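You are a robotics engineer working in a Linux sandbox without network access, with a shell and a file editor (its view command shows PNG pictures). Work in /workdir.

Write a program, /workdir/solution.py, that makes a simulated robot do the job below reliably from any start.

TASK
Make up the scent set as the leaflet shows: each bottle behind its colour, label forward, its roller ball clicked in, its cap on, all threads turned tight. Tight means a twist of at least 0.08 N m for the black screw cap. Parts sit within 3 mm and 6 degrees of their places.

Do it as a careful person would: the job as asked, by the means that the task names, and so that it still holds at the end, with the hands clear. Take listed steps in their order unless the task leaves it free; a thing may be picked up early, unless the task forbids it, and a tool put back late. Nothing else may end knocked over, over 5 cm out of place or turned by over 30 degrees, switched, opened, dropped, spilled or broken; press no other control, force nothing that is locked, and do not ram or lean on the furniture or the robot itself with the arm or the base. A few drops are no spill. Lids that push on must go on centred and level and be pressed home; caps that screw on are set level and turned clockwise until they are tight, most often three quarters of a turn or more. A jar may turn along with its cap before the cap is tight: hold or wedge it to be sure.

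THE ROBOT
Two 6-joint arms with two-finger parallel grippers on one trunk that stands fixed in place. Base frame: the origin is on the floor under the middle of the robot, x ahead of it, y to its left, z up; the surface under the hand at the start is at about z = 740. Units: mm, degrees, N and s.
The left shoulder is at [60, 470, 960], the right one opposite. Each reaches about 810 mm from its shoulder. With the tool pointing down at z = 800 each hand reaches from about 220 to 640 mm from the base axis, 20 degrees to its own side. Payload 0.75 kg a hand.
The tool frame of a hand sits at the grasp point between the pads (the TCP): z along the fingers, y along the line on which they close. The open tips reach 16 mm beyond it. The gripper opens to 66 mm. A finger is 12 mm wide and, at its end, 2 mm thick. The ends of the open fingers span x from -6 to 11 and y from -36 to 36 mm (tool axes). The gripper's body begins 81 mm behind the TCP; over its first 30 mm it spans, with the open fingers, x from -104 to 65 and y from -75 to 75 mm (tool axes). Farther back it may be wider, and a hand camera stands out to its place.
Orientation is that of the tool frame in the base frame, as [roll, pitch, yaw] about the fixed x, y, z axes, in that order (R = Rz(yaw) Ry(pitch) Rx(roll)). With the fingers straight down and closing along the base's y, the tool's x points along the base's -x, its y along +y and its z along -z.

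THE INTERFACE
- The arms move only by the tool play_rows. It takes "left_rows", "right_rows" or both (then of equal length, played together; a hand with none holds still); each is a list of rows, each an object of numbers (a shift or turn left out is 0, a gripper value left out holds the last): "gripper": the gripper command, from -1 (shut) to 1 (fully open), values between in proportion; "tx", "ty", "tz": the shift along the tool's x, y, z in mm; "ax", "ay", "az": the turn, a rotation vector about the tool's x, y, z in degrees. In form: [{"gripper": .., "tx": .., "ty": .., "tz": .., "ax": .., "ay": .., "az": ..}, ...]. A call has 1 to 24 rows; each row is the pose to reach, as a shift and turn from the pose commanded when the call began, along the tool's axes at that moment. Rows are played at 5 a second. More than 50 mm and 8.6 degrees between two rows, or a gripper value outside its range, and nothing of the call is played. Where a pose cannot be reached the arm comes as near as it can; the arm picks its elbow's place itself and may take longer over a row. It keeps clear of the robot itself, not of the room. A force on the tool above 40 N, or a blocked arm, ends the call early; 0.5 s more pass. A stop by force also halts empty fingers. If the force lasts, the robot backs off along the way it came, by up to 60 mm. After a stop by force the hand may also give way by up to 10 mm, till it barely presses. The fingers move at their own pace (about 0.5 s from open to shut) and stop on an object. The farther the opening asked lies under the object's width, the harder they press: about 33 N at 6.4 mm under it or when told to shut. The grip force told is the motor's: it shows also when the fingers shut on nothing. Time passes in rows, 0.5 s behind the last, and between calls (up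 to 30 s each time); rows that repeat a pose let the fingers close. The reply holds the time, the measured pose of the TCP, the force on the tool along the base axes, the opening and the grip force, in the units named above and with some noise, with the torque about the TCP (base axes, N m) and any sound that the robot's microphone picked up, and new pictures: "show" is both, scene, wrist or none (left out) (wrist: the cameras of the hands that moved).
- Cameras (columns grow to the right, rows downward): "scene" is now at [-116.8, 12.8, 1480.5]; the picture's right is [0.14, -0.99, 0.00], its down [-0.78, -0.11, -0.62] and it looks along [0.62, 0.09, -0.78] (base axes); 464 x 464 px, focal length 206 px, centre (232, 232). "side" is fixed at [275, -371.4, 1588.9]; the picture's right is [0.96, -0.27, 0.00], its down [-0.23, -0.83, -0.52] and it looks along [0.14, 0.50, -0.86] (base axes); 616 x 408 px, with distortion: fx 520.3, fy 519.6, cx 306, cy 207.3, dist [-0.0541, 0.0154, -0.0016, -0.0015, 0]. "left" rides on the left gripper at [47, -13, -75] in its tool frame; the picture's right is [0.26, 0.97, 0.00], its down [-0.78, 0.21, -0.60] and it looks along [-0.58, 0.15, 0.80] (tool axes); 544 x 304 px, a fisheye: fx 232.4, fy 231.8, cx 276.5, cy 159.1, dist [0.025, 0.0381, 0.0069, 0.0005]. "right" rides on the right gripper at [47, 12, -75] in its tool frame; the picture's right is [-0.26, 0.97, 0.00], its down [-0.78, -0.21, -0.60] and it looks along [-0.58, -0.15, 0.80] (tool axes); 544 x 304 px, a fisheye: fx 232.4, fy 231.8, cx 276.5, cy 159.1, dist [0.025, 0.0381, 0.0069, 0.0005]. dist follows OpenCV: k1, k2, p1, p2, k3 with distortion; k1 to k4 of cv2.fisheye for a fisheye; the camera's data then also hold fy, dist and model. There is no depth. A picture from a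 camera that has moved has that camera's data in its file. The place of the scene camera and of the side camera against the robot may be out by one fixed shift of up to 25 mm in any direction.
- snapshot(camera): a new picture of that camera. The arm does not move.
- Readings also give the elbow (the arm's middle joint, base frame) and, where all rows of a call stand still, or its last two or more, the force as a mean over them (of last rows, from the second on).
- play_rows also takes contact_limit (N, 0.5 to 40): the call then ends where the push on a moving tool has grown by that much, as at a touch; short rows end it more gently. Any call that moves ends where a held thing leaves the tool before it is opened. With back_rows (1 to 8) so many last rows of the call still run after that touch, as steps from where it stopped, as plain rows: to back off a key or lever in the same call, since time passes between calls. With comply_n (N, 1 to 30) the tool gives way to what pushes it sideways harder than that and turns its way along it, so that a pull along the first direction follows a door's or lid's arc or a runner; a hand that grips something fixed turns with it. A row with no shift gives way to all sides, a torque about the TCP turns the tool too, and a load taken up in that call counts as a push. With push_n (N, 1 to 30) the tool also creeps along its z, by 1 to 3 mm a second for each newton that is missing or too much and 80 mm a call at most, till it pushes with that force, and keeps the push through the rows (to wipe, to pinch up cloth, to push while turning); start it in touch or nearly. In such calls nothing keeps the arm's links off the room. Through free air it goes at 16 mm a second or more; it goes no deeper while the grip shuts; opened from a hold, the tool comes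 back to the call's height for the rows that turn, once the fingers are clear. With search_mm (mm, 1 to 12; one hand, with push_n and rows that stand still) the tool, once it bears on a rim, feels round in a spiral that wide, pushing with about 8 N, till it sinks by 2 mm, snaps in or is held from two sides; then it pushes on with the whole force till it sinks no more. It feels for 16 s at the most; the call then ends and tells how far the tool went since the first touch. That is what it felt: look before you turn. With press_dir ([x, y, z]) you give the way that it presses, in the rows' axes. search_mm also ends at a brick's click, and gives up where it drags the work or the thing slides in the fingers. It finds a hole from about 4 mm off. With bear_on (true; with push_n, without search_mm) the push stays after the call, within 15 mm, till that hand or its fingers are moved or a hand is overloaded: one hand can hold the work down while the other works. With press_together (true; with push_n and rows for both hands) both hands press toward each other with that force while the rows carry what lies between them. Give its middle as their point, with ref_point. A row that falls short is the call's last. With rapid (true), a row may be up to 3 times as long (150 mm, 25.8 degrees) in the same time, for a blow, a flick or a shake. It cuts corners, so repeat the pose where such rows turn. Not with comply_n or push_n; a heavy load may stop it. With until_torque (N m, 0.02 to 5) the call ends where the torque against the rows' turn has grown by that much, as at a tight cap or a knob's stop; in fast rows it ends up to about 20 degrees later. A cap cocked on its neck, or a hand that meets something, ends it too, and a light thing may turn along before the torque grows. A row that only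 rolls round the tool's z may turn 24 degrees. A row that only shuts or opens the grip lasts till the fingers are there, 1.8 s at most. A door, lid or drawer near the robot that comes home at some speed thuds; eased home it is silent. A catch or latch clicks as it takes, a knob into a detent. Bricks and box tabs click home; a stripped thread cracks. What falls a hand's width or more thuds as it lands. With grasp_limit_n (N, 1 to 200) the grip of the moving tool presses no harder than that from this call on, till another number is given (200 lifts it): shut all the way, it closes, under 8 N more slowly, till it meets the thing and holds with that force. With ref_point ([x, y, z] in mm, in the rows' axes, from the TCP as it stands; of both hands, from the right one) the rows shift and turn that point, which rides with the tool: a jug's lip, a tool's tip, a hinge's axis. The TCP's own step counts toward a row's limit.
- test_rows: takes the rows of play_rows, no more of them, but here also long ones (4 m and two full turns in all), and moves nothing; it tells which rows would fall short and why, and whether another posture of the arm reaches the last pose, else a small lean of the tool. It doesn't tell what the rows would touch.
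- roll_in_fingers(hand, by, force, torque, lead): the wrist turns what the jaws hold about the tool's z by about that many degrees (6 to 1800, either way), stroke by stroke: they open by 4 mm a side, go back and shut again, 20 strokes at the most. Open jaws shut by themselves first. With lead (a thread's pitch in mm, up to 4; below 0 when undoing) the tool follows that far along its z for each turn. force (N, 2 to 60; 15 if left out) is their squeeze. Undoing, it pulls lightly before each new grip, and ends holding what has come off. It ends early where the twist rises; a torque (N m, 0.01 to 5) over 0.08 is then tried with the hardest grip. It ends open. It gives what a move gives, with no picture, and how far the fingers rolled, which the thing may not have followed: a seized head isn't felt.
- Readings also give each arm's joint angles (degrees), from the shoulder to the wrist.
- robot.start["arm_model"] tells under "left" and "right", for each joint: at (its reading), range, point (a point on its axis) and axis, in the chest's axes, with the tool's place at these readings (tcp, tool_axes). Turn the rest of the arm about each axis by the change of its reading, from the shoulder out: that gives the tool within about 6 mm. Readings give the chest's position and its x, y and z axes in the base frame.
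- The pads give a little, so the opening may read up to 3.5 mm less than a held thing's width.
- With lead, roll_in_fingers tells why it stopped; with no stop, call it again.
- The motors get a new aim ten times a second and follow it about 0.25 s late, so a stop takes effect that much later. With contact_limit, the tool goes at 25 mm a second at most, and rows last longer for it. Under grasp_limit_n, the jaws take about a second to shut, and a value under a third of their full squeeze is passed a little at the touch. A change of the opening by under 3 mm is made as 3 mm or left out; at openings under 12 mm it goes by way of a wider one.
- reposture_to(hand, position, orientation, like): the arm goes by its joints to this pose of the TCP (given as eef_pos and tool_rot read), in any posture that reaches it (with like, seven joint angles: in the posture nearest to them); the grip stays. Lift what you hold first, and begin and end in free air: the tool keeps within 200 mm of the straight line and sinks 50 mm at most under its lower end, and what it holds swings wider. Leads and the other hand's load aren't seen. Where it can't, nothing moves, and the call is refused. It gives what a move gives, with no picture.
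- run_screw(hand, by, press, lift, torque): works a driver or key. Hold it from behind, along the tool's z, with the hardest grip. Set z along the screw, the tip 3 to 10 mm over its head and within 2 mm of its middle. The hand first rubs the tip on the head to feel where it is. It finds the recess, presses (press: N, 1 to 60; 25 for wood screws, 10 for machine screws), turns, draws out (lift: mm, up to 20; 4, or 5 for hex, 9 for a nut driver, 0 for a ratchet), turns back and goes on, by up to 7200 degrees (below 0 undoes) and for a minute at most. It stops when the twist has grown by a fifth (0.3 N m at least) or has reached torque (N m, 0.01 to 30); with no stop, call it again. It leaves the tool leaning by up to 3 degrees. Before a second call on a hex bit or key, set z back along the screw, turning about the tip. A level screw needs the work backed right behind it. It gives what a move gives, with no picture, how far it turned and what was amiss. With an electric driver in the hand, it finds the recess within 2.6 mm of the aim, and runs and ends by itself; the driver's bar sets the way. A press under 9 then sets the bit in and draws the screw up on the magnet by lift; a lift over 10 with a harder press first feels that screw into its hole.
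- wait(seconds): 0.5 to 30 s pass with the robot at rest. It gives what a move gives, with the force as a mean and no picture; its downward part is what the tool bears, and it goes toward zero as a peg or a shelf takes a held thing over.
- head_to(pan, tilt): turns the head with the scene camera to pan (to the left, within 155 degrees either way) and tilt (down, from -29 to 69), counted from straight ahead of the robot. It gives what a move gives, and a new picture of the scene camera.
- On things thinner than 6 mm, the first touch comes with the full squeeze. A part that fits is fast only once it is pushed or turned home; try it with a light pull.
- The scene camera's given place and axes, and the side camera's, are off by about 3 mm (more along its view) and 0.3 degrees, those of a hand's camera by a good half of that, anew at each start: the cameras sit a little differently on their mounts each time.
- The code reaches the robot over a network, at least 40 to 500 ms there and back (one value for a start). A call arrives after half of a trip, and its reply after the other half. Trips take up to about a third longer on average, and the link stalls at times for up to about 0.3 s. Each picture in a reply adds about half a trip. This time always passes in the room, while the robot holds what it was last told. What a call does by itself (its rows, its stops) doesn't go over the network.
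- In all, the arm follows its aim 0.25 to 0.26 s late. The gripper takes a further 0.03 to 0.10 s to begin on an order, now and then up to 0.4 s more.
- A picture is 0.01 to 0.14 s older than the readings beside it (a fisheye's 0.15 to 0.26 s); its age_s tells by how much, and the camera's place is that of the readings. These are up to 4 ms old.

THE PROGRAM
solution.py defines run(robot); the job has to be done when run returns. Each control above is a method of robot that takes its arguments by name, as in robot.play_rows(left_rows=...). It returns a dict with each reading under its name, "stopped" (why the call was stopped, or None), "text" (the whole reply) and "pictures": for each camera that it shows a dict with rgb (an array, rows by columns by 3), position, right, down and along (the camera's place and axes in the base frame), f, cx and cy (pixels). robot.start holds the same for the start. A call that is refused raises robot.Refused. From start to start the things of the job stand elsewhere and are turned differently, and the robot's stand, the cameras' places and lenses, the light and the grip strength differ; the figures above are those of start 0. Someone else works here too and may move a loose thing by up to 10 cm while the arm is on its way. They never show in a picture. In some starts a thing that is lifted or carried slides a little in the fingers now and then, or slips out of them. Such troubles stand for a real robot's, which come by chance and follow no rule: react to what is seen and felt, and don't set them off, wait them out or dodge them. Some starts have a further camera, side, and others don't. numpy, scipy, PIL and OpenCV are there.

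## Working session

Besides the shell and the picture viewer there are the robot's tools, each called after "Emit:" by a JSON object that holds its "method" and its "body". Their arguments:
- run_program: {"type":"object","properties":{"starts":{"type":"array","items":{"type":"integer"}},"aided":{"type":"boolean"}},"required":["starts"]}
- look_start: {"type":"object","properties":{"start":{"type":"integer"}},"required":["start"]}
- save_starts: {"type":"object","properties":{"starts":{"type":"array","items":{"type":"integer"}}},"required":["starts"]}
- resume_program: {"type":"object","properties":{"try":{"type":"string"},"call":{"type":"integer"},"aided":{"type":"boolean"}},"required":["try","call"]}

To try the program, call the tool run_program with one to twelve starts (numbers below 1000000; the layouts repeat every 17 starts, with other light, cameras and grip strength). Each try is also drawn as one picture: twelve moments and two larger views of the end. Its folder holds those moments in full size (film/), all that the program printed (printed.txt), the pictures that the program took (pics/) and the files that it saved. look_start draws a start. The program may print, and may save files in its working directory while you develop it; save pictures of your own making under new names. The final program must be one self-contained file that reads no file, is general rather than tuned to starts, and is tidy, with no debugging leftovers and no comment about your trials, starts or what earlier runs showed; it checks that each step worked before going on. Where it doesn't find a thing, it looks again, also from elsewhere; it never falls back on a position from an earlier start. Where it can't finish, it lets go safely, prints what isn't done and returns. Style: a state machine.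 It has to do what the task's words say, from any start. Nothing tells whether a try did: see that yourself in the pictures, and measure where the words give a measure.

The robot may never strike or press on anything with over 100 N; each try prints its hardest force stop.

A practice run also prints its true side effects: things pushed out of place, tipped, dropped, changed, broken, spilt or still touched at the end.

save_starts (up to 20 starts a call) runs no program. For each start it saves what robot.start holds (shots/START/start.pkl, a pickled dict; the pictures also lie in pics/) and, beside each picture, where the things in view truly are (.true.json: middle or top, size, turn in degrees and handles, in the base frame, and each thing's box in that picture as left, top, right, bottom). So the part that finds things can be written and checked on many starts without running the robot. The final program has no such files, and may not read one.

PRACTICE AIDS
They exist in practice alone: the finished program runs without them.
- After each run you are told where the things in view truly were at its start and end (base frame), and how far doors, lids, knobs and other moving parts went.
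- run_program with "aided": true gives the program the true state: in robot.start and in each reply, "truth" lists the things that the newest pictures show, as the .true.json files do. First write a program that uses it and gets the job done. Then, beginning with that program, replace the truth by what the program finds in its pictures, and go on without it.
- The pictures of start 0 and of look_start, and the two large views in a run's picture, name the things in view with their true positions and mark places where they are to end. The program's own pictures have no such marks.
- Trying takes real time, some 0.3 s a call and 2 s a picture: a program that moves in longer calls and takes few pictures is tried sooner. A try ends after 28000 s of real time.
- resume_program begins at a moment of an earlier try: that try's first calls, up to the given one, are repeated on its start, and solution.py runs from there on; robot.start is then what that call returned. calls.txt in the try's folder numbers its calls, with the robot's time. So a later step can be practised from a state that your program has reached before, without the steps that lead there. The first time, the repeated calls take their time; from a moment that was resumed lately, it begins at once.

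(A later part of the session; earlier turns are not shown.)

```bash
cd /workdir && cat parts/70_job.py
```

```text
# ---------------------------------------------------------------- the job

class Job:
    """The state machine. Each state is a method that returns the name of the next one."""

    def __init__(self, robot):
        self.robot = robot
        self.arms = [Arm(robot, "left"), Arm(robot, "right")]
        self.survey = Survey(self.arms)
        self.bench = Bench(self.survey)
        self.planner = Planner(self.bench, self.arms)
        self.hands = [Hand(arm, self.planner) for arm in self.arms]
        self.hand = self.hands[0]
        self.colour, self.kind, self.part, self.move = None, None, None, None  # the step of the leaflet that is in hand
        self.block_known, self.stock_taken = False, False
        self.hints = {}  # for each kind, where a part was lost or only glimpsed
        self.visits, self.given_up = Counter(), set()
        self.state = "orient"

    def run(self):
        while self.state:
            self.step()

    def step(self):
        self.visits[self.state] += 1
        self.visits[self.state, self.colour, self.kind] += 1
        try:
            self.state = getattr(self, self.state)()
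        except (Trouble, self.robot.Refused) as trouble:
            print(f"Trouble in {self.state}: {trouble}")
            self.state = "recover" if self.visits["recover"] < 40 else None

    def tried(self, state):
        """How often a state has been entered for the step that is in hand."""
        return self.visits[state, self.colour, self.kind]

    def use(self, arm):
        """Gives the room to one arm."""
        other = self.hands[1 - self.arms.index(arm)]
        self.hand = other
        other.park()
        self.hand = self.hands[self.arms.index(arm)]
        return self.hand

    def nearest_first(self, point):
        return sorted(self.arms, key=lambda arm: norm(arm.shoulder - point))

    def choose(self):
        """Goes by the leaflet: the block, then all bottles, all roller balls and all caps."""
        if self.visits["choose"] > 250 or self.visits["recover"] > 30:
            return "finish"
        if not self.block_known:
            return "locate_block" if self.visits["locate_block"] < 8 else "finish"
        if not self.stock_taken:
            return "take_stock"
        if not self.planner.block_is_handy() and self.visits["slide_block"] < 8:
            return self.clear_the_way() or "slide_block"
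        for level, colour in itertools.product(range(3), COLOURS):
            stack = self.bench.stacks[colour]
            if colour in self.given_up or len(stack) > level and stack[level].fast:
                continue
            self.colour, self.kind = colour, (BOTTLES[colour], ROLLER, CAP)[level]
            if self.tried("recover") > 7:
                self.given_up.add(colour)
                continue
            if len(stack) > level:
                self.part = stack[level]
                return "click_roller" if self.kind is ROLLER else "screw_cap"
            parts = [part for part in self.bench.loose if part.kind is self.kind]
            if not parts:
                return "find"
            self.part = min(parts, key=lambda part: part.middle[0] + 2 * part.tilt + 300 * part.snags)
            return "examine"
        return "finish"

    def clear_the_way(self):
        """The state that finds or stands up a round part, which could roll away when the sliding block rocks the board."""
        self.colour = None
        for self.kind in (ROLLER, CAP):
            if self.bench.missing(self.kind) and not self.tried("find"):
                return "find"
            for self.part in self.bench.loose:
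                if self.part.kind is self.kind and self.part.lying and not self.part.snags and self.tried("fetch") < 12:
                    return "examine"
        return None

    # getting to know the table

    def orient(self):
        """Clears the scene camera's view and finds the board."""
        for hand in self.hands:
            arm = hand.arm
            self.survey.see_fingers(View(self.robot.start["pictures"][arm.side], arm))
            hand.go(arm.sweep(arm.q, arm.solve(parking(arm))))
            hand.parked = True
        view = self.scene()
        board, score = best_match(view, BOARD_PATTERN, TABLE_Z + BOARD_HEIGHT, (480, 70), 200, range(-30, 31, 2), 6)
        print("board", score)
        self.survey.place("board", board, [15, 15, 0.3, 0.1, 0.1, 2])
        self.survey.place("block", shifted(board, Z * BLOCK_HEIGHT), np.ones(6))
        return "locate_block"

    def scene(self):
        return View(self.robot.snapshot(camera="scene")["pictures"]["scene"])

    def areas(self):
        """Points from over which the whole of the table within reach can be seen."""
        on_board = [apply(self.bench.board, [0, y, 15]) for y in (0, 220, -220)]
        on_table = [(280, -30), (280, 220), (280, -250), (400, 480), (400, -480)]
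        return on_board + [np.array([x, y, TABLE_Z + 15]) for x, y in on_table]

    def locate_block(self):
        """Looks for the block with the scene camera, and where that fails with the hands' cameras."""
        for hand in self.hands:
            hand.park()
        for area in [None] + self.areas():
            if area is None:
                view, around, radius = self.scene(), (400, 30), 280
            else:
                hand = self.use(self.nearest_first(area)[0])
                view, around, radius = hand.view_of(area, 200, hand.heading_to(area), 10), area, 160
            if view is None:
                continue
            block, score = best_match(view, BLOCK_PATTERN, TABLE_Z + BLOCK_HEIGHT + 8, around, radius, range(0, 360, 5), 4)
            print("locate", area, score, block[:3, 3], heading_of(block[:3, 0]))
            if score > 0.12:
                block[2, 3] = self.bench.ground(block[:3, 3], bare=True)[0] + BLOCK_HEIGHT
                if self.block_found_at(block):
                    return "choose"
        raise Trouble("the block is not to be seen")

    def block_found_at(self, rough):
        """Measures the block, and with it the arms, from three sides with each hand. Tells whether the views agree."""
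        self.survey.place("block", rough, [20, 20, 5, 3, 3, 6])
        agreed = 0
        for arm in sorted(self.nearest_first(rough[:3, 3]), key=lambda arm: self.hands[self.arms.index(arm)].parked):
            hand, locked = self.use(arm), False
            for heading, distance in ((0, 150), (70, 100), (-70, 100)):
                block = self.bench.block
                view = hand.view_of(block[:3, 3], distance, hand.heading_to(block[:3, 3]) + heading * arm.sign)
                if view is None:
                    continue
                seen_at, yaws = block, heading_of(block[:3, 0]) + np.arange(-14, 15, 2)
                if not locked:
                    seen_at, score = best_match(view, BLOCK_PATTERN, block[2, 3], block[:3, 3], 70, yaws, 2.5)
                    print("match", score, twist_between(block, seen_at))
                hiding = [corners for part in self.bench.loose for corners in part.corners]
                hiding += [apply(seen_at @ inverse(block), corners) for part in self.bench.placed for corners in part.corners]
                if self.survey.update(view, "block", hiding, None if locked else seen_at):
                    agreed, locked = agreed + 1, True
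                    if not self.stock_taken:
                        self.survey.update(view, "board", BLOCK.corners(self.bench.block))
                print("block", agreed, arm.offsets, self.bench.block[:3, 3])
            if not agreed:
                break
        self.block_known = agreed >= 2
        return self.block_known

    def take_stock(self):
        """Finds the parts at each end of the board."""
        for arm in sorted(self.arms, key=lambda arm: arm is not self.hand.arm):
            hand = self.use(arm)
            middle = apply(self.bench.board, [0, 220 * arm.sign, 15 + 10 * arm.sign])
            views = [view for view in (hand.view_of(middle, 150, heading * arm.sign, 15) for heading in (-80, 0, 80)) if view]
            for view in views:
                self.survey.update(view, "board", BLOCK.corners(self.bench.block))
            for kind in BOTTLES.values() if arm.side == "left" else (CAP, ROLLER):
                self.take_note(kind, views)
        self.stock_taken = True
        return "choose"

    def take_note(self, kind, views):
        """Adds the missing parts of a kind that two of these views show. Tells whether there were any."""
        missing, found = self.bench.missing(kind), []
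        for part in self.bench.search(kind, views)[:missing] if missing and views else ():
            near = [view for view in views if norm(view.eye - part.middle) < 330]
            if sum(view.sample(view.free, np.vstack(part.corners)).mean() > 0.5 for view in near) > 1:
                self.bench.add(part)
                found.append(part)
            else:
                self.hints[kind] = part.middle
        for part in found:
            for view, free in self.bench.sights(part, views):
                part.read_marks(view, free)
            print("found", kind.name, part.middle, round(part.tilt), part.votes)
        return bool(found)

    def slide_block(self):
        """Draws the heavy block along the table to where both hands can work on it."""
        path = self.planner.block_path()
        chosen = self.planner.block_grip(path)
        if chosen is None:
            raise Trouble("no grip on the block is within reach")
        arm, grip, thickness, path = chosen
        hand = self.use(arm)
        hand.travel(backed(self.bench.block @ grip, HOVER + 10), thickness + 2 * FINGER_GAP)
        self.see_block(hand.look())
        self.block_known = False
        hand.close_on(self.bench.block @ grip, thickness, 20)
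        try:
            hand.drag(grip, path)
        except Trouble as trouble:
            print(f"The block was not drawn all the way: {trouble}")
        hand.release()
        self.survey.doubt("board", [2, 2, 0, 0, 0, 0.4])
        self.block_found_at(self.bench.block)
        return "choose"

    # looking closely

    def hidden_by_load(self, view):
        return self.hand.held.kind.shape.corners(view.tool @ self.hand.in_hand) if self.hand.held else []

    def see_block(self, view):
        """Corrects the block's pose by a close view, from the posture in which the hand is about to act, if it is in sight."""
        free = view.free_of([corners for part in self.bench.parts for corners in part.corners] + self.hidden_by_load(view))
        if BLOCK.measure(view, self.bench.block, 2, free)[3] < 25:
            return
        block, score = BLOCK.fit(self.bench.block, [(view, free)], [3, 3, 0.7, 0, 0, 1.5])
        print("  block", round(score, 2), twist_between(self.bench.block, block))
        if score < 0.45:
            self.block_known = False
            raise Trouble("the block is not where it was")
        self.survey.poses["block"] = block

    def see_part(self, part, view):
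        """Corrects the pose of a part that stands or lies by a close view. Tells whether it is there."""
        sights = self.bench.sights(part, [view], self.hidden_by_load(view))
        T, score = None, 0.0
        for shift in (0, X, -X, Y, -Y) if sights else ():
            guess = Part(part.kind, shifted(part.T, 7.5 * shift))
            fit = self.bench.fit_either_way(guess, sights, 5.0, (12, 6, 3, 2), handicap=0.12)
            T, score = max((T, score), fit, key=lambda item: item[1])
            if score > 0.75:
                break
        print("  see", part.kind.name, round(score, 2), twist_between(part.T, T) if score else None)
        if score < (0.55 if part.kind.round or not part.lying else 0.42):  # a lying bottle's sides mirror the table
            return False
        part.votes *= angle_between(part.T[:3, 2], T[:3, 2]) < 90
        part.T = T
        part.read_marks(*sights[0])
        return True

    def see_stack(self, view, least=0.45):
        """Corrects the poses of the block and of the topmost part in the pocket by a close view.

        Returns how high that part sits above its place, or None if it is not there.
        """
        self.see_block(view)
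        if not self.bench.stacks[self.colour]:
            return None
        part = self.bench.stacks[self.colour][-1]
        kind, place = part.kind, self.bench.place_for(part.kind, self.colour)
        part.T = shifted(place, Z * np.clip(part.T[2, 3] - place[2, 3], 0, kind.depth) * (not part.fast))
        sights = self.bench.sights(part, [view], self.hidden_by_load(view))
        guesses = [part.T] + [shifted(place, Z * kind.depth * share) for share in (0, 0.5, 1) if not part.fast]
        spread = [1.2, 1.2, 0, 0, 0, 0] if part.fast else [0.6, 0.6, 3, 0, 0, 0]
        fits = [kind.shape.fit(T, sights, spread, (6, 3, 2), sunk=kind.hidden) for T in guesses if sights]
        T, score = max(fits, key=lambda fit: fit[1], default=(place, 0.0))
        print("  stack", kind.name, round(score, 2), twist_between(place, T)[:3])
        if score < least:
            return None
        part.T = T
        return T[2, 3] - place[2, 3]

    # fetching

    def lose(self, part):
        """Forgets where a part was, but for a hint where to look for it."""
        print(f"The {part.kind.name} is not where it was.")
        self.hints[part.kind] = part.middle
        self.bench.forget(part)
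        return "find"

    def find(self):
        """Looks for a missing part, first around where it was last, then all over the table."""
        if not self.bench.missing(self.kind) or self.colour and self.kind in self.hints and self.found_in_place():
            return "choose"
        near = self.hints.get(self.kind, apply(self.bench.board, Y * (-220 if self.kind.round else 220)))
        areas, turn = sorted(self.areas(), key=lambda area: norm(area - near)), 25 * self.tried("find") % 75
        for _ in range(len(areas) + 3):
            if not areas and self.kind not in self.hints:
                break
            area = self.hints.pop(self.kind) if self.kind in self.hints else areas.pop(0)
            area = np.r_[area[:2], self.bench.ground(area)[0] + 15]
            hand = self.use(self.nearest_first(area)[0])
            views = [hand.view_of(area, 150, hand.heading_to(area) + heading + turn, 15) for heading in (-100, -25, 50)]
            if self.take_note(self.kind, [view for view in views if view]):
                return "choose"
        if any(part.kind is self.kind for part in self.bench.loose):
            return "choose"
        raise Trouble(f"no {self.kind.name} is to be seen")

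    def found_in_place(self):
        """Tells whether a part that was lost over its place has gone into it, and if so takes note of it."""
        part = Part(self.kind, self.bench.place_for(self.kind, self.colour))
        if norm((part.middle - self.hints[self.kind])[:2]) > 15:
            return False
        self.bench.add(part, self.colour)
        for heading in (-60, 60):
            view = self.hand.view_of(apply(part.T, Z * self.kind.height), 60, self.hand.heading_to(part.middle) + heading, 10)
            height = self.see_stack(view, least=0.65) if view else None
            if height is not None and (self.kind.round or height < 3.5):
                part.fast = not self.kind.round
                return True
        self.bench.forget(part)
        return False

    def examine(self):
        """Looks at the faces that have not been seen, to find a bottle's label or a cap's opening."""
        part = self.part
        for turn in (0, 0, 30, -30, 50):
            if part.sure or part.lying and part.kind is not CAP:
                break
            hand = self.use(self.nearest_first(part.middle)[0])
            outward = hand.heading_to(part.middle)
            faces = [(vote - abs(wrap(heading_of(-normal) - outward)) / 1800, heading_of(-normal))
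                     for vote, (_, normal) in zip(part.votes, part.marks()) if normal[2] > -0.5]
            view = hand.view_of(part.middle, 70, max(faces)[1] + turn, 15)
            if view and not self.see_part(part, view):
                return self.lose(part)
            print("examine", part.votes)
        return "fetch"

    def next_move(self):
        """The part to move and its move. What cannot be made out goes to a free spot first, and so does what is in the way."""
        part, stack = self.part, self.bench.stacks.get(self.colour, ())
        move = self.planner.plan(part, self.bench.place_for(self.kind, self.colour) if self.colour and part.sure else None, stack)
        others = self.bench.neighbours(part) if self.colour and part.snags else []
        while move is None and others:
            part = others.pop(0)
            move = self.planner.plan(part)
        if move is None or self.tried("fetch") > 16:
            raise Trouble(f"the {self.kind.name} cannot be taken in a grip that will do")
        return part, move

    def fetch(self):
        """Picks up a part in a grip that suits its next move."""
        self.part, self.move = part, move = self.next_move()
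        hand, expected, was_sure = self.use(move.arm), part.T, part.sure
        hand.travel(backed(part.skewed(move.skew) @ move.grip, HOVER), part.kind.width_in(move.grip) + 2 * move.gap)
        if not self.see_part(part, hand.look()):
            return self.lose(part)
        change = twist_between(expected, part.T)
        if norm(change[:3]) > 14 or norm(change[3:]) > 15 or part.sure != was_sure:
            return "choose"
        part.T = part.skewed(move.skew)
        hand.take(part, move.grip)
        print("took", part.kind.name, hand.arm.side, hand.arm.width, hand.in_hand[:3, 3], inverse(move.grip)[:3, 3])
        self.bench.forget(part)
        taken_at = hand.arm.T
        hand.move(shifted(taken_at, Z * 28), step=8)
        if part.lying and self.tried("fetch") < 4 and hand.see_held(hand.look()) < 0.4:
            hand.move(shifted(taken_at, Z), step=8)
            hand.release()
            return self.lose(part)
        return self.delivery()

    def delivery(self):
        """The state that brings the held part to the target of its move."""
        final = self.colour and norm((self.move.target - self.bench.place_for(self.kind, self.colour))[:3, 3]) < 20
        return "insert" if final else "set_down"

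    def carry(self, height):
        """Brings the part to this height over its target, and sees how it sits in the fingers. Returns the view."""
        hand, tool = self.hand, self.move.target @ self.move.grip
        hides_target = hand.held.kind.round and 0 < tool[2, 0] < 0.5
        hand.travel(backed(tool, height) if hides_target else shifted(tool, Z * height))
        view = hand.look()
        hand.see_held(view)
        return view

    def set_down(self):
        """Puts the part on a free spot, from where it can be taken in a better grip."""
        hand, part = self.hand, self.hand.held
        self.carry(25)
        hand.dip(self.move.target, 3, within=2.0)
        hand.release()
        part.T = pose(np.r_[part.T[:2, 3], self.move.target[2, 3]], self.move.target)
        self.bench.add(part)
        return "choose"

    # assembling

    def insert(self):
        """Puts the held part into its pocket, into the bottle's neck or over it."""
        hand, kind, stack = self.hand, self.kind, self.bench.stacks[self.colour]
        self.see_stack(self.carry(kind.overhead))
        rim = shifted(self.bench.place_for(kind, self.colour), Z * kind.depth)
        if stack:
            rim[:2, 3] = stack[-1].T[:2, 3]
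        hand.arm.sounds = ""
        if not (hand.put_over(rim) if kind is CAP else hand.put_in(rim)):
            raise Trouble(f"the {kind.name} does not go into its place")
        self.part.T = hand.load
        self.bench.add(self.part, self.colour)
        if not kind.round:
            return "seat_bottle"
        if kind is CAP or hand.lean > 15:
            hand.release()
        return "click_roller" if kind is ROLLER else "screw_cap"

    def seat_bottle(self):
        """Lowers the bottle to the bottom of its pocket and checks how it stands."""
        hand, part = self.hand, self.part
        target = self.bench.place_for(self.kind, self.colour)
        hand.go(hand.arm.line(hand.tool_for(target), 4), learn=False)
        hand.sink(hand.height_over(target) + 3, rows=1)
        hand.release()
        part.T = target
        height = self.see_stack(hand.look())
        part.fast = height is not None and height < 3.5
        return "choose" if part.fast else self.lose(part)

    def stand_over(self, roll):
        """Brings a hand upright over the part that sits on its bottle. Returns the grip for it, or None if it is not there."""
        part, arms = self.part, sorted(self.arms, key=lambda arm: arm is not self.hand.arm)
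        move = self.planner.upright_move(part, self.bench.stacks[self.colour], arms, roll)
        if move is None:
            raise Trouble(f"no hand can stand upright over the {self.colour} bottle")
        hand = self.use(move.arm)
        hand.travel(backed(part.T @ move.grip, HOVER), 2 * (part.kind.radius + FINGER_GAP))
        turn, view = part.T[:3, :3] @ move.grip[:3, :3], hand.look()
        height = self.see_stack(view)
        if height is None:
            return None
        if part.kind is ROLLER and height < 5:  # it rests on its bead, which gives its distance better than the camera does
            ray = apply(part.T, Z * part.kind.pinches[0]) - view.eye
            part.T = shifted(part.T, ray / ray[2] * (part.kind.depth - part.kind.drop - height))
        return pose(apply(move.grip, AXIAL_PINCH), part.T[:3, :3].T @ turn) @ pose(-AXIAL_PINCH)

    def click_roller(self):
        """Presses the roller ball home, in the grip or with the fingertips on its top.

        It has to be heard to snap, or else to bear the full push several times and sit low.
        """
        part, tries = self.part, self.tried("click_roller")
        if not self.hand.held:
            grip = self.stand_over(45 if tries % 2 else -45)
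            if grip is None:
                return self.lose(part)
            if tries % 3:
                self.hand.touch(pose(apply(part.T, Z * ROLLER.height), part.T @ grip) @ pose(-TIPS))
            else:
                self.hand.take(part, grip)
        hand = self.hand
        hand.press()
        hand.release()
        height = self.see_stack(hand.look())
        if height is None:
            return self.lose(part)
        part.fast = "snap" in hand.arm.sounds.split("pop")[-1] or tries > 3 and height < 3
        if not part.fast:
            raise Trouble("the roller ball has not clicked in")
        return "choose"

    def screw_cap(self):
        """Gives the cap one stroke. It is done when the twist has risen and it sits down on the bottle's shoulder."""
        part, grip = self.part, self.stand_over(-STROKE / 2)
        if grip is None:
            return self.lose(part)
        hand = self.hand
        hand.take(part, grip)
        tight = hand.screw()
        hand.release()
        if not tight and self.tried("screw_cap") < 9:
            hand.wind_back()
            return "screw_cap"
        height = self.see_stack(hand.look())
        part.fast = tight and height is not None and height < 4
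        if not part.fast:
            raise Trouble("the cap is not screwed home")
        return "choose"

    # ending

    def recover(self):
        """Gets the hand clear. A part that is still loose in the fingers is tried again, or else put aside."""
        hand, part = self.hand, self.hand.held
        if self.part:
            self.part.snags += 1
        if part and part not in self.bench.placed and hand.arm.width > 7:
            if hand.holds():
                hand.move(shifted(hand.arm.T, Z * 30), step=10)
                if self.block_known and 0 < self.tried("insert") % 3:
                    return self.delivery()
            else:
                hand.hold_by_top()
            self.move = self.planner.move_aside(hand.arm, part, hand.load, inverse(hand.in_hand)) or self.move
            return self.delivery()
        hand.release()
        if part and part not in self.bench.placed:
            return self.lose(part)
        return "choose"

    def finish(self):
        for hand in self.hands:
            hand.park()
        for colour, stack in self.bench.stacks.items():
            done = sum(part.fast for part in stack)
            if done < 3:
                print(f"Not done for the {colour} bottle: {', '.join(STEPS[done:])}.")


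def run(robot):
    Job(robot).run()
```

```bash
cd /workdir && cat parts/65_hand.py
```

```text
# ---------------------------------------------------------------- handling

def likeliest_opening(misses):
    """How far off its believed place an opening is most likely to be met, given the offsets at which it was missed."""
    x, y = np.meshgrid(*[np.arange(-5, 5.1, 0.25)] * 2)
    belief = (1 + (x * x + y * y) / 4) ** -3
    for miss in misses:
        belief *= 1 - 0.9 * np.exp(-(np.hypot(x - miss[0], y - miss[1]) / 0.9) ** 4)
    best = np.argmax(cv2.GaussianBlur(belief, (0, 0), 3))
    return np.array([x.flat[best], y.flat[best], 0])


class Hand:
    """An arm with its camera and with the part that it holds."""

    def __init__(self, arm, planner):
        self.arm, self.planner, self.bench = arm, planner, planner.bench
        self.held, self.in_hand, self.held_width = None, None, 0.0  # the part, its pose in the tool's axes and the opening
        self.misses, self.drift = [], np.zeros(3)  # where the held part has met the rim of its place, and how far off the aim
        self.parked = False

    def look(self):
        return View(self.arm.robot.snapshot(camera=self.arm.side)["pictures"][self.arm.side], self.arm)

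    def go(self, path, opening=None, learn=True):
        """Follows a joint path."""
        self.parked = False
        self.arm.follow(path, opening, learn=learn)
        if self.held and not self.holds():
            raise Trouble(f"the {self.held.kind.name} has slipped in the fingers")

    def move(self, goal, step=40.0, opening=None):
        self.go(self.arm.line(goal, step), opening)

    def travel(self, goal, opening=None):
        """Goes to a pose, over whatever stands in between."""
        if not self.arm.in_step:
            self.back_away()
            self.arm.get_in_step()
        body = hand_points(max(self.arm.width, opening or 0))
        if self.held:
            body = np.vstack([body] + self.held.kind.shape.corners(self.in_hand))
        up, across, down = self.planner.route(self.arm, goal, body, 25.0 if self.held else 42.0)
        if up:
            self.go(up)
        self.go(across, opening)
        if down:
            self.move(goal)

    def park(self):
        if not self.parked:
            self.travel(parking(self.arm))
            self.parked = True

    def view_of(self, point, distance, heading, lean=0.0):
        """A view of a point from about this far beyond the fingers; None if the arm cannot get there."""
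        goal = self.planner.viewpoint(self.arm, point, np.array([-0.15 * distance, 0, distance]), heading, lean)
        if goal is None:
            return None
        self.travel(goal, None if self.held else Arm.FULL_OPENING)
        return self.look()

    def heading_to(self, point):
        return heading_of(point - self.arm.shoulder)

    # holding

    @property
    def load(self):
        """The pose of the held part."""
        return self.arm.T @ self.in_hand

    @property
    def lean(self):
        return angle_between(self.arm.T[:3, 2], -Z)

    def holds(self):
        """Whether the fingers are as far apart as when they took the part."""
        return abs(self.arm.width - self.held_width) < 4

    def hold_by_top(self):
        """Allows for the held part having slid down until the fingers caught its thin top end."""
        kind = self.held.kind
        self.in_hand, self.held_width = backed(self.in_hand, 0.75 * (kind.height - kind.pinches[0])), self.arm.width

    def close_on(self, tool, width, clearance, height=2.5):
        """Comes down along the tool's axis, centring the fingers before they pass the thing's top, and shuts them."""
        arm = self.arm
        self.move(backed(tool, clearance), step=15)
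        arm.settle(backed(tool, clearance), PINCH, within=2.0, height=5.0)
        self.move(tool, step=9)
        arm.settle(tool, PINCH, within=1.2, height=height, tries=12)
        arm.rest(0)
        if not width - 6 < arm.width < width + 2.5:
            raise Trouble(f"the fingers closed to {arm.width:.0f} mm on a thing of {width:.0f} mm")

    def take(self, part, grip):
        """Grips a part that has just been seen."""
        kind = part.kind
        self.close_on(part.T @ grip, kind.width_in(grip), kind.height - kind.pinches[0] + 10, 1.5 if kind is ROLLER else 2.5)
        in_hand = inverse(self.arm.T) @ part.T
        self.held, self.held_width, self.misses, self.drift = part, self.arm.width, [], np.zeros(3)
        self.in_hand = shifted(in_hand, -Y * apply(in_hand, apply(grip, PINCH))[1])

    def see_held(self, view):
        """Measures how the part sits between the fingers, where it may have slid or swivelled. Returns how well it fits."""
        shape, sights = self.held.kind.shape.outlined_by("any"), [(view.in_hand(), view.free)]
        T, score = shape.fit(self.in_hand, sights, [1.5, 0.4, 0.7, 1, 2, 1.5], (4, 2, 2), PINCH)
        down, kept = -self.arm.T[2, :3], score
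        changes = [(3, 0), (6, 0)] * (self.held.kind is not ROLLER) + [(0, -10), (0, 10)] * bool(self.misses)
        for slide, swivel in changes if score < 0.75 else ():
            guess = nudged(pose(PINCH), np.r_[slide * down, Y * swivel]) @ pose(-PINCH) @ self.in_hand
            other, agreement = shape.fit(guess, sights, [1.0, 0.4, 0.7 + slide / 3, 1, 2 + abs(swivel) / 2, 1.5], (8, 4, 2, 2), PINCH)
            if agreement > max(score, kept + 0.2, 0.75):
                T, score = other, agreement
        print("  held", round(kept, 2), round(score, 2), twist_between(self.in_hand, T))
        self.in_hand = T
        return score

    def release(self):
        """Opens the fingers a little and backs away. A held part keeps the pose in which it was left."""
        arm = self.arm
        if self.held:
            self.held.T, self.held = self.load, None
        if arm.opening < FINGER_GAP:
            arm.rest()
            arm.rest(arm.width + 2 * FINGER_GAP + 2)
        self.back_away()

    def back_away(self):
        arm = self.arm
        for goal in (backed(arm.T, HOVER), shifted(arm.T, Z * 35)):
            if arm.within_range(arm.refine(goal, arm.q), slack=8) is not None:
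                return self.move(goal, step=15)

    # putting in place

    def tool_for(self, target):
        """The tool pose that puts the held part at the target; a round part keeps the turn about its axis that it has."""
        if self.held.kind.round:
            target = pose(target[:3, 3], swing(self.load[:3, 2], target[:3, 2]) @ self.load[:3, :3])
        return target @ inverse(self.in_hand)

    def height_over(self, target):
        return self.load[2, 3] - target[2, 3]

    def sink(self, depth, rows=4):
        """Goes down by the shoulder alone, so that a part which meets a rim stays where it is."""
        self.go(list(np.linspace(self.arm.q, self.arm.dipped(self.arm.q, depth), rows + 1)[1:]), learn=False)

    def dip(self, target, depth, within):
        """Centres the held part a little over the target, and sinks it to a depth under it. Returns the height reached."""
        arm = self.arm

        def above():
            return arm.forward(arm.dipped(arm.line(self.tool_for(target))[-1], -5))

        self.move(above(), step=6)
        self.see_held(self.look())
        arm.settle(above(), self.in_hand[:3, 3], within, height=2.0)
        self.sink(self.height_over(target) + depth)
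        return self.height_over(target)

    def put_in(self, rim):
        """Dips the held part until it passes the rim of its place. Tells whether it did.

        The camera is unsure only of the part's distance. Each touch on the rim gives its height, and so that distance.
        """
        kind = self.held.kind
        for _ in range(4):
            aim = likeliest_opening(self.misses) - self.drift
            height = self.dip(shifted(rim, aim), kind.drop + 3, 0.8 if kind.round else 1.0)
            print("  dipped", self.load[:3, 3] - rim[:3, 3], aim, self.arm.push, round(self.lean))
            if height < -kind.drop / 2:
                return True
            ray = unit(self.in_hand[:3, 3] - self.arm.eye[:3, 3])
            self.in_hand = shifted(self.in_hand, ray * np.clip(height, -3, 3) / -(self.arm.T[2, :3] @ ray))
            self.misses.append(self.load[:3, 3] - rim[:3, 3])
            self.drift += (np.clip(self.misses[-1] - aim, -2, 2) - self.drift) * [0.35, 0.35, 0]
        return False

    def put_over(self, rim):
        """Lowers the held cap over the roller ball, which guides it onto the neck once it is let go. Tells whether it got there."""
        over_ball = shifted(self.tool_for(rim), Z * 20)
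        self.move(over_ball, step=10)
        self.see_held(self.look())
        self.arm.settle(shifted(self.tool_for(rim), Z * 20), self.in_hand[:3, 3], within=1.2, height=3.0)
        self.go(self.arm.line(shifted(self.tool_for(rim), Z * 3), 4), learn=False)
        print("  lowered", self.load[:3, 3] - rim[:3, 3], self.arm.push, round(self.lean))
        return self.height_over(rim) < 7.5

    def touch(self, tool):
        """Sets the nearly shut fingers down at this pose, where their ends cup a ball."""
        self.move(backed(tool, 5), step=10, opening=4.0)
        self.arm.settle(self.arm.forward(self.arm.dipped(self.arm.line(tool)[-1], -5)), TIPS, within=1.0, height=2.0)
        self.sink(self.arm.p[2] - tool[2, 3])

    def press(self):
        """Presses straight down, harder by steps, until something snaps or gives, or the force is all that is allowed."""
        arm, start = self.arm, apply(self.arm.T, TIPS)
        self.sink(3, rows=1)
        for more in (6, 6, 5, 4, 3, 3, 2):
            print("  press", apply(arm.T, TIPS) - start, arm.push, arm.width, arm.sounds)
            if "snap" in arm.sounds or arm.push > 33 or norm(apply(arm.T, TIPS) - start) > 6:
                break
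            arm.shift_command(arm.bias_for(-Z * more, self.load[:3, 3] if self.held else start))

    def screw(self):
        """Turns the held cap clockwise under a light push, for one stroke of the wrist. Tells whether it came tight."""
        arm = self.arm

        def room():
            return STROKE / 2 - arm.clockwise @ arm.q

        self.sink(3, rows=1)
        while room() > 15 and not arm.shift_command(arm.clockwise * room(), until_torque=0.1):
            twists = [0.0]
            while room() > -10 and (len(twists) < 5 or max(twists[-3:]) > 0.65 * TIGHT):
                arm.shift_command(arm.clockwise * 3)
                twists.append(arm.twist)
                print("  twist", room(), twists[-1], arm.width)
                if np.mean(sorted(twists)[-2:]) > TIGHT:
                    return True
        return False

    def wind_back(self):
        self.arm.shift_command(-self.arm.clockwise * (STROKE / 2 + self.arm.clockwise @ self.arm.q), pace=23.0)

    def drag(self, grip, path):
        """Slides the block, which the fingers hold by a wall, along places (x, y, yaw)."""
        arm, poses = self.arm, self.bench.survey.poses
        metric, effort, index = np.array([1, 1, 60 * RAD]), 4.0, 0  # a turn counts as the way that the block's weight goes
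        tilt = turn_of(poses["block"][:3, :3] @ rot(-Z * heading_of(poses["block"][:3, 0])))
        held = inverse(arm.T) @ poses["block"]

        def place():
            block = arm.T @ held
            return np.r_[block[:2, 3], path[index][2] + wrap(heading_of(block[:3, 0]) - path[index][2])]

        try:
            for _ in range(3 * len(path)):
                now = place()
                while index < len(path) - 1 and norm((path[index] - now) * metric) < 18:
                    index += 1
                step = (path[index] - now) * metric
                if norm(step) < 12 or effort > 20 or arm.width < 15:
                    break
                way, block, site = unit(step), arm.T @ held, apply(inverse(held), PINCH)
                goal = now + way * min(norm(step), 25) / metric
                goal = pose([*goal[:2], 0], rot(tilt * (1 - index / len(path))) @ rot(Z * goal[2]))
                pinch = np.r_[apply(goal, site)[:2], max(apply(block, site)[2] - 1.5, TABLE_Z + BLOCK_HEIGHT + site[2] + 0.5)]
                pull = effort * way * min(1, norm(step) / 20)
                path_of_arm = arm.line(shifted(goal @ grip, pinch - apply(goal @ grip, PINCH)), 8)
                arm.follow(path_of_arm, bias=arm.bias_for([*pull[:2], 0], block[:3, 3], Z * pull[2] * 0.06), learn=False)
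                gone = (place() - now) * metric @ way
                effort = max(0.0, effort + np.clip((min(norm(step), 25) - gone) / 8, -3, 2))
                view = self.look()
                seen, score = BLOCK.fit(arm.T @ held, [(view, view.free)], [2, 2, 2, 4, 4, 3], (10, 5, 2, 2), apply(arm.T, PINCH))
                print("  drag", index, len(path), place(), block[2, 3], gone, effort, score, turn_of(arm.T @ inverse(seen @ grip)))
                if score > 0.6:
                    held = inverse(arm.T) @ seen
        finally:
            poses["block"] = arm.T @ held
```

```bash
cd /workdir && cat tools/o.sh; grep -n "==" runs/032_start218/out.txt | sed -n 50,140p | cut -c1-110
```

```text
#!/bin/bash
# o.sh RUN_START FROM TO
awk -F'[][]' -v a=$2 -v b=$3 '$2>=a && $2<=b' /workdir/runs/$1/out.txt | sed -E 's/ +/ /g; s/ real .*//; s/stopped in row//; s/; the commanded.*//' | cut -c1-${4:-130}
165:[292] == insert purple t=507 real 953 cpu 34
171:[298] == click_roller purple t=518 real 975 cpu 34
178:[305] == choose purple t=525 real 993 cpu 34
179:[305] == examine orange t=525 real 993 cpu 34
180:[305] == fetch orange t=525 real 993 cpu 34
183:[312] == insert orange t=538 real 1014 cpu 35
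191:[323] == click_roller orange t=554 real 1052 cpu 35
197:[329] == choose orange t=560 real 1066 cpu 35
198:[329] == examine pink t=560 real 1066 cpu 35
199:[329] == fetch pink t=560 real 1066 cpu 35
202:[336] == insert pink t=572 real 1085 cpu 36
208:[347] == screw_cap pink t=587 real 1118 cpu 36
211:[362] == screw_cap pink t=626 real 1195 cpu 36
214:[374] == screw_cap pink t=651 real 1251 cpu 36
223:[389] == choose pink t=676 real 1323 cpu 36
224:[389] == examine green t=676 real 1323 cpu 36
225:[389] == fetch green t=676 real 1323 cpu 36
228:[398] == insert green t=694 real 1355 cpu 37
234:[414] == screw_cap green t=715 real 1406 cpu 37
237:[427] == screw_cap green t=743 real 1470 cpu 37
240:[439] == screw_cap green t=774 real 1557 cpu 37
250:[455] == choose green t=801 real 1640 cpu 38
251:[455] == examine purple t=801 real 1640 cpu 38
252:[455] == fetch purple t=801 real 1640 cpu 38
255:[457] == find purple t=805 real 1649 cpu 38
257:[463] == choose purple t=818 real 1674 cpu 39
258:[463] == examine purple t=818 real 1674 cpu 39
259:[463] == fetch purple t=818 real 1674 cpu 39
262:[469] == insert purple t=830 real 1695 cpu 39
268:[479] == screw_cap purple t=843 real 1731 cpu 40
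271:[491] == screw_cap purple t=876 real 1810 cpu 40
274:[503] == screw_cap purple t=903 real 1882 cpu 40
283:[519] == choose purple t=928 real 1953 cpu 40
284:[519] == examine orange t=928 real 1953 cpu 40
285:[519] == fetch orange t=928 real 1953 cpu 40
288:[529] == insert orange t=951 real 1992 cpu 41
294:[539] == screw_cap orange t=966 real 2025 cpu 41
298:[541] == find orange t=971 real 2034 cpu 41
305:[620] == recover orange t=1197 real 2403 cpu 57
306:[621] == choose orange t=1199 real 2405 cpu 57
307:[621] == find orange t=1199 real 2405 cpu 57
309:[693] == recover orange t=1389 real 2698 cpu 74
310:[694] == choose orange t=1392 real 2703 cpu 74
311:[694] == find orange t=1392 real 2703 cpu 74
313:[764] == recover orange t=1578 real 2979 cpu 88
314:[765] == choose orange t=1581 real 2982 cpu 88
315:[765] == find orange t=1581 real 2982 cpu 88
```

```bash
cd /workdir && tools/o.sh 032_start218 519 700 170; sed -n 528,545p runs/032_start218/calls.txt | cut -c1-200; cat tools/pics.py
```

```text
[519] block 0.99 [-0.13 -0.5 -0.23 0. 0. -0.16]
[519] stack cap 0.89 [-1.2 -0.29 -0.04]
[519] == choose purple t=928
[519] == examine orange t=928
[519] == fetch orange t=928
[523] see cap 0.92 [-4.81 0.06 0.51 0. -0. -0. ]
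[528] took cap right 23.9 [-3.37 0.07 30.58] [-2.74 0. 30.61]
[529] == insert orange t=951
[531] held 0.96 0.96 [ 0.97 -0.43 -0.41 0.02 0.92 0.09]
[531] block 1.0 [ 0.27 0.19 -0.04 0. -0. 0.02]
[531] stack roller ball 1.0 [-0.94 -0.36 -0. ]
[533] held 0.93 0.93 [ 0.03 -0.05 -0.1 -0.08 0. 0.05]
[536] lowered [0.09 0.54 3. ] 4.2 12
[539] == screw_cap orange t=966
[541] block 0.79 [ 0.34 0.22 -0.21 -0. -0. 0.17]
[541] stack cap 0.4 [-0.55 -1.27 17.71]
[541] The cap is not where it was.
[541] == find orange t=971
[544] block 0.88 [-0.88 0.06 -0.07 0. 0. -0.08]
[544] stack cap 0.4 [-0.14 -1.31 17.45]
[546] block 0.9 [ 1.01 -1.05 -0.13 -0. -0. -0.12]
[546] stack cap 0.17 [-0.63 0.06 15.42]
[620] STOPPED play_rows  11 (left hand): the force on the tool passed its limit at 40 N (the readings are from after the stop)
[620] Trouble in find: the left arm fell short:  11 (left hand): the force on the tool passed its limit at 40 N (the readings are from after the stop)
[620] == recover orange t=1197
[621] == choose orange t=1199
[621] == find orange t=1199
[693] Trouble in find: no cap is to be seen
[693] == recover orange t=1389
[694] == choose orange t=1392
[694] == find orange t=1392
528 949.3 s play_rows
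529 950.9 s play_rows
530 956.1 s play_rows
531 956.2 s snapshot
532 957.8 s play_rows
533 957.9 s snapshot
534 959.5 s play_rows
535 960.5 s play_rows
536 962.2 s play_rows
537 963.2 s play_rows
538 964.3 s play_rows
539 966.0 s play_rows
540 971.1 s play_rows
541 971.3 s snapshot
542 977.0 s play_rows
543 979.0 s play_rows
544 979.2 s snapshot
545 984.2 s play_rows
# pics.py RUN_START call... [RUN_START call...] : crops of the hand pictures round the fingertips, with the truth nearby
import sys; sys.path.insert(0,'/workdir/tools')
from lib import *
ims=[];full=os.environ.get('FULL')
for c in sys.argv[1:]:
    if '_' in c: st,log,S=load(c);name=c[9:];continue
    c=int(c);k,kw,d=log[c-1];cam=kw['camera'];im=np.ascontiguousarray(d['pictures'][cam]['rgb'][...,::-1])
    im=np.clip(im*min(2.5,110/im.mean()),0,255).astype(np.uint8)
    im=im if full else cv2.resize(im[50:190,216:336],None,fx=2.6,fy=2.6,interpolation=cv2.INTER_CUBIC)
    cv2.putText(im,f'{name}:{c}',(4,18),0,.6,(0,0,255),2);ims.append(im)
    p=np.array([r for _,_,r in log[:c] if cam+'_eef_pos' in r][-1][cam+'_eef_pos']) if cam!='scene' else None
    if p is not None and not os.environ.get('Q'): print(c,[(t['name'][:6],[int(x) for x in t['centre']],t.get('tilt')) for t in d.get('truth',[]) if 'centre' in t and 'marble' not in t['name'] and norm((t['centre']-p)[:2])<35])
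n=3 if full else 6
while len(ims)>n and len(ims)%n: ims.append(ims[0]*0)
cv2.imwrite('/workdir/v/a.png',np.vstack([np.hstack(ims[i:i+n]) for i in range(0,len(ims),n)]))
```

```bash
cd /workdir && python3 tools/pics.py 032_start218 523 531 533 541 544 546 | cut -c1-250; grep -n "found cap\|examine \[" runs/032_start218/out.txt | cut -c1-150
```

```text
523 [('black ', [545, -191, 769], 0)]
531 [('purple', [285, -46, 787], 0), ('orange', [287, -101, 787], 0), ('roller', [285, -46, 829], 0), ('black ', [285, -46, 829], 0), ('roller', [287, -101, 829], 0), ('black ', [290, -89, 889], 0)]
533 [('orange', [287, -101, 787], 0), ('roller', [287, -101, 829], 0), ('black ', [288, -104, 859], 2)]
541 [('orange', [287, -101, 787], 0), ('roller', [287, -101, 829], 0), ('black ', [287, -108, 843], 26)]
544 [('orange', [287, -101, 787], 0), ('roller', [287, -101, 829], 0), ('black ', [287, -108, 843], 26)]
546 [('orange', [287, -101, 787], 0), ('roller', [287, -101, 829], 0), ('black ', [287, -108, 843], 26)]
15:[24] found cap [ 442.52 -191.6   768.18] 0 [ 0. -3.]
16:[24] found cap [ 392.23 -178.75  767.81] 0 [ 0. -3.]
17:[24] found cap [ 493.1  -180.46  768.51] 0 [ 0. -3.]
18:[24] found cap [ 544.37 -193.1   767.88] 0 [ 0. -2.]
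71:[131] examine [ 1.   -1.    0.   -0.87]
256:[463] found cap [ 421.33 -175.2   768.07] 0 [ 0. -2.]
```

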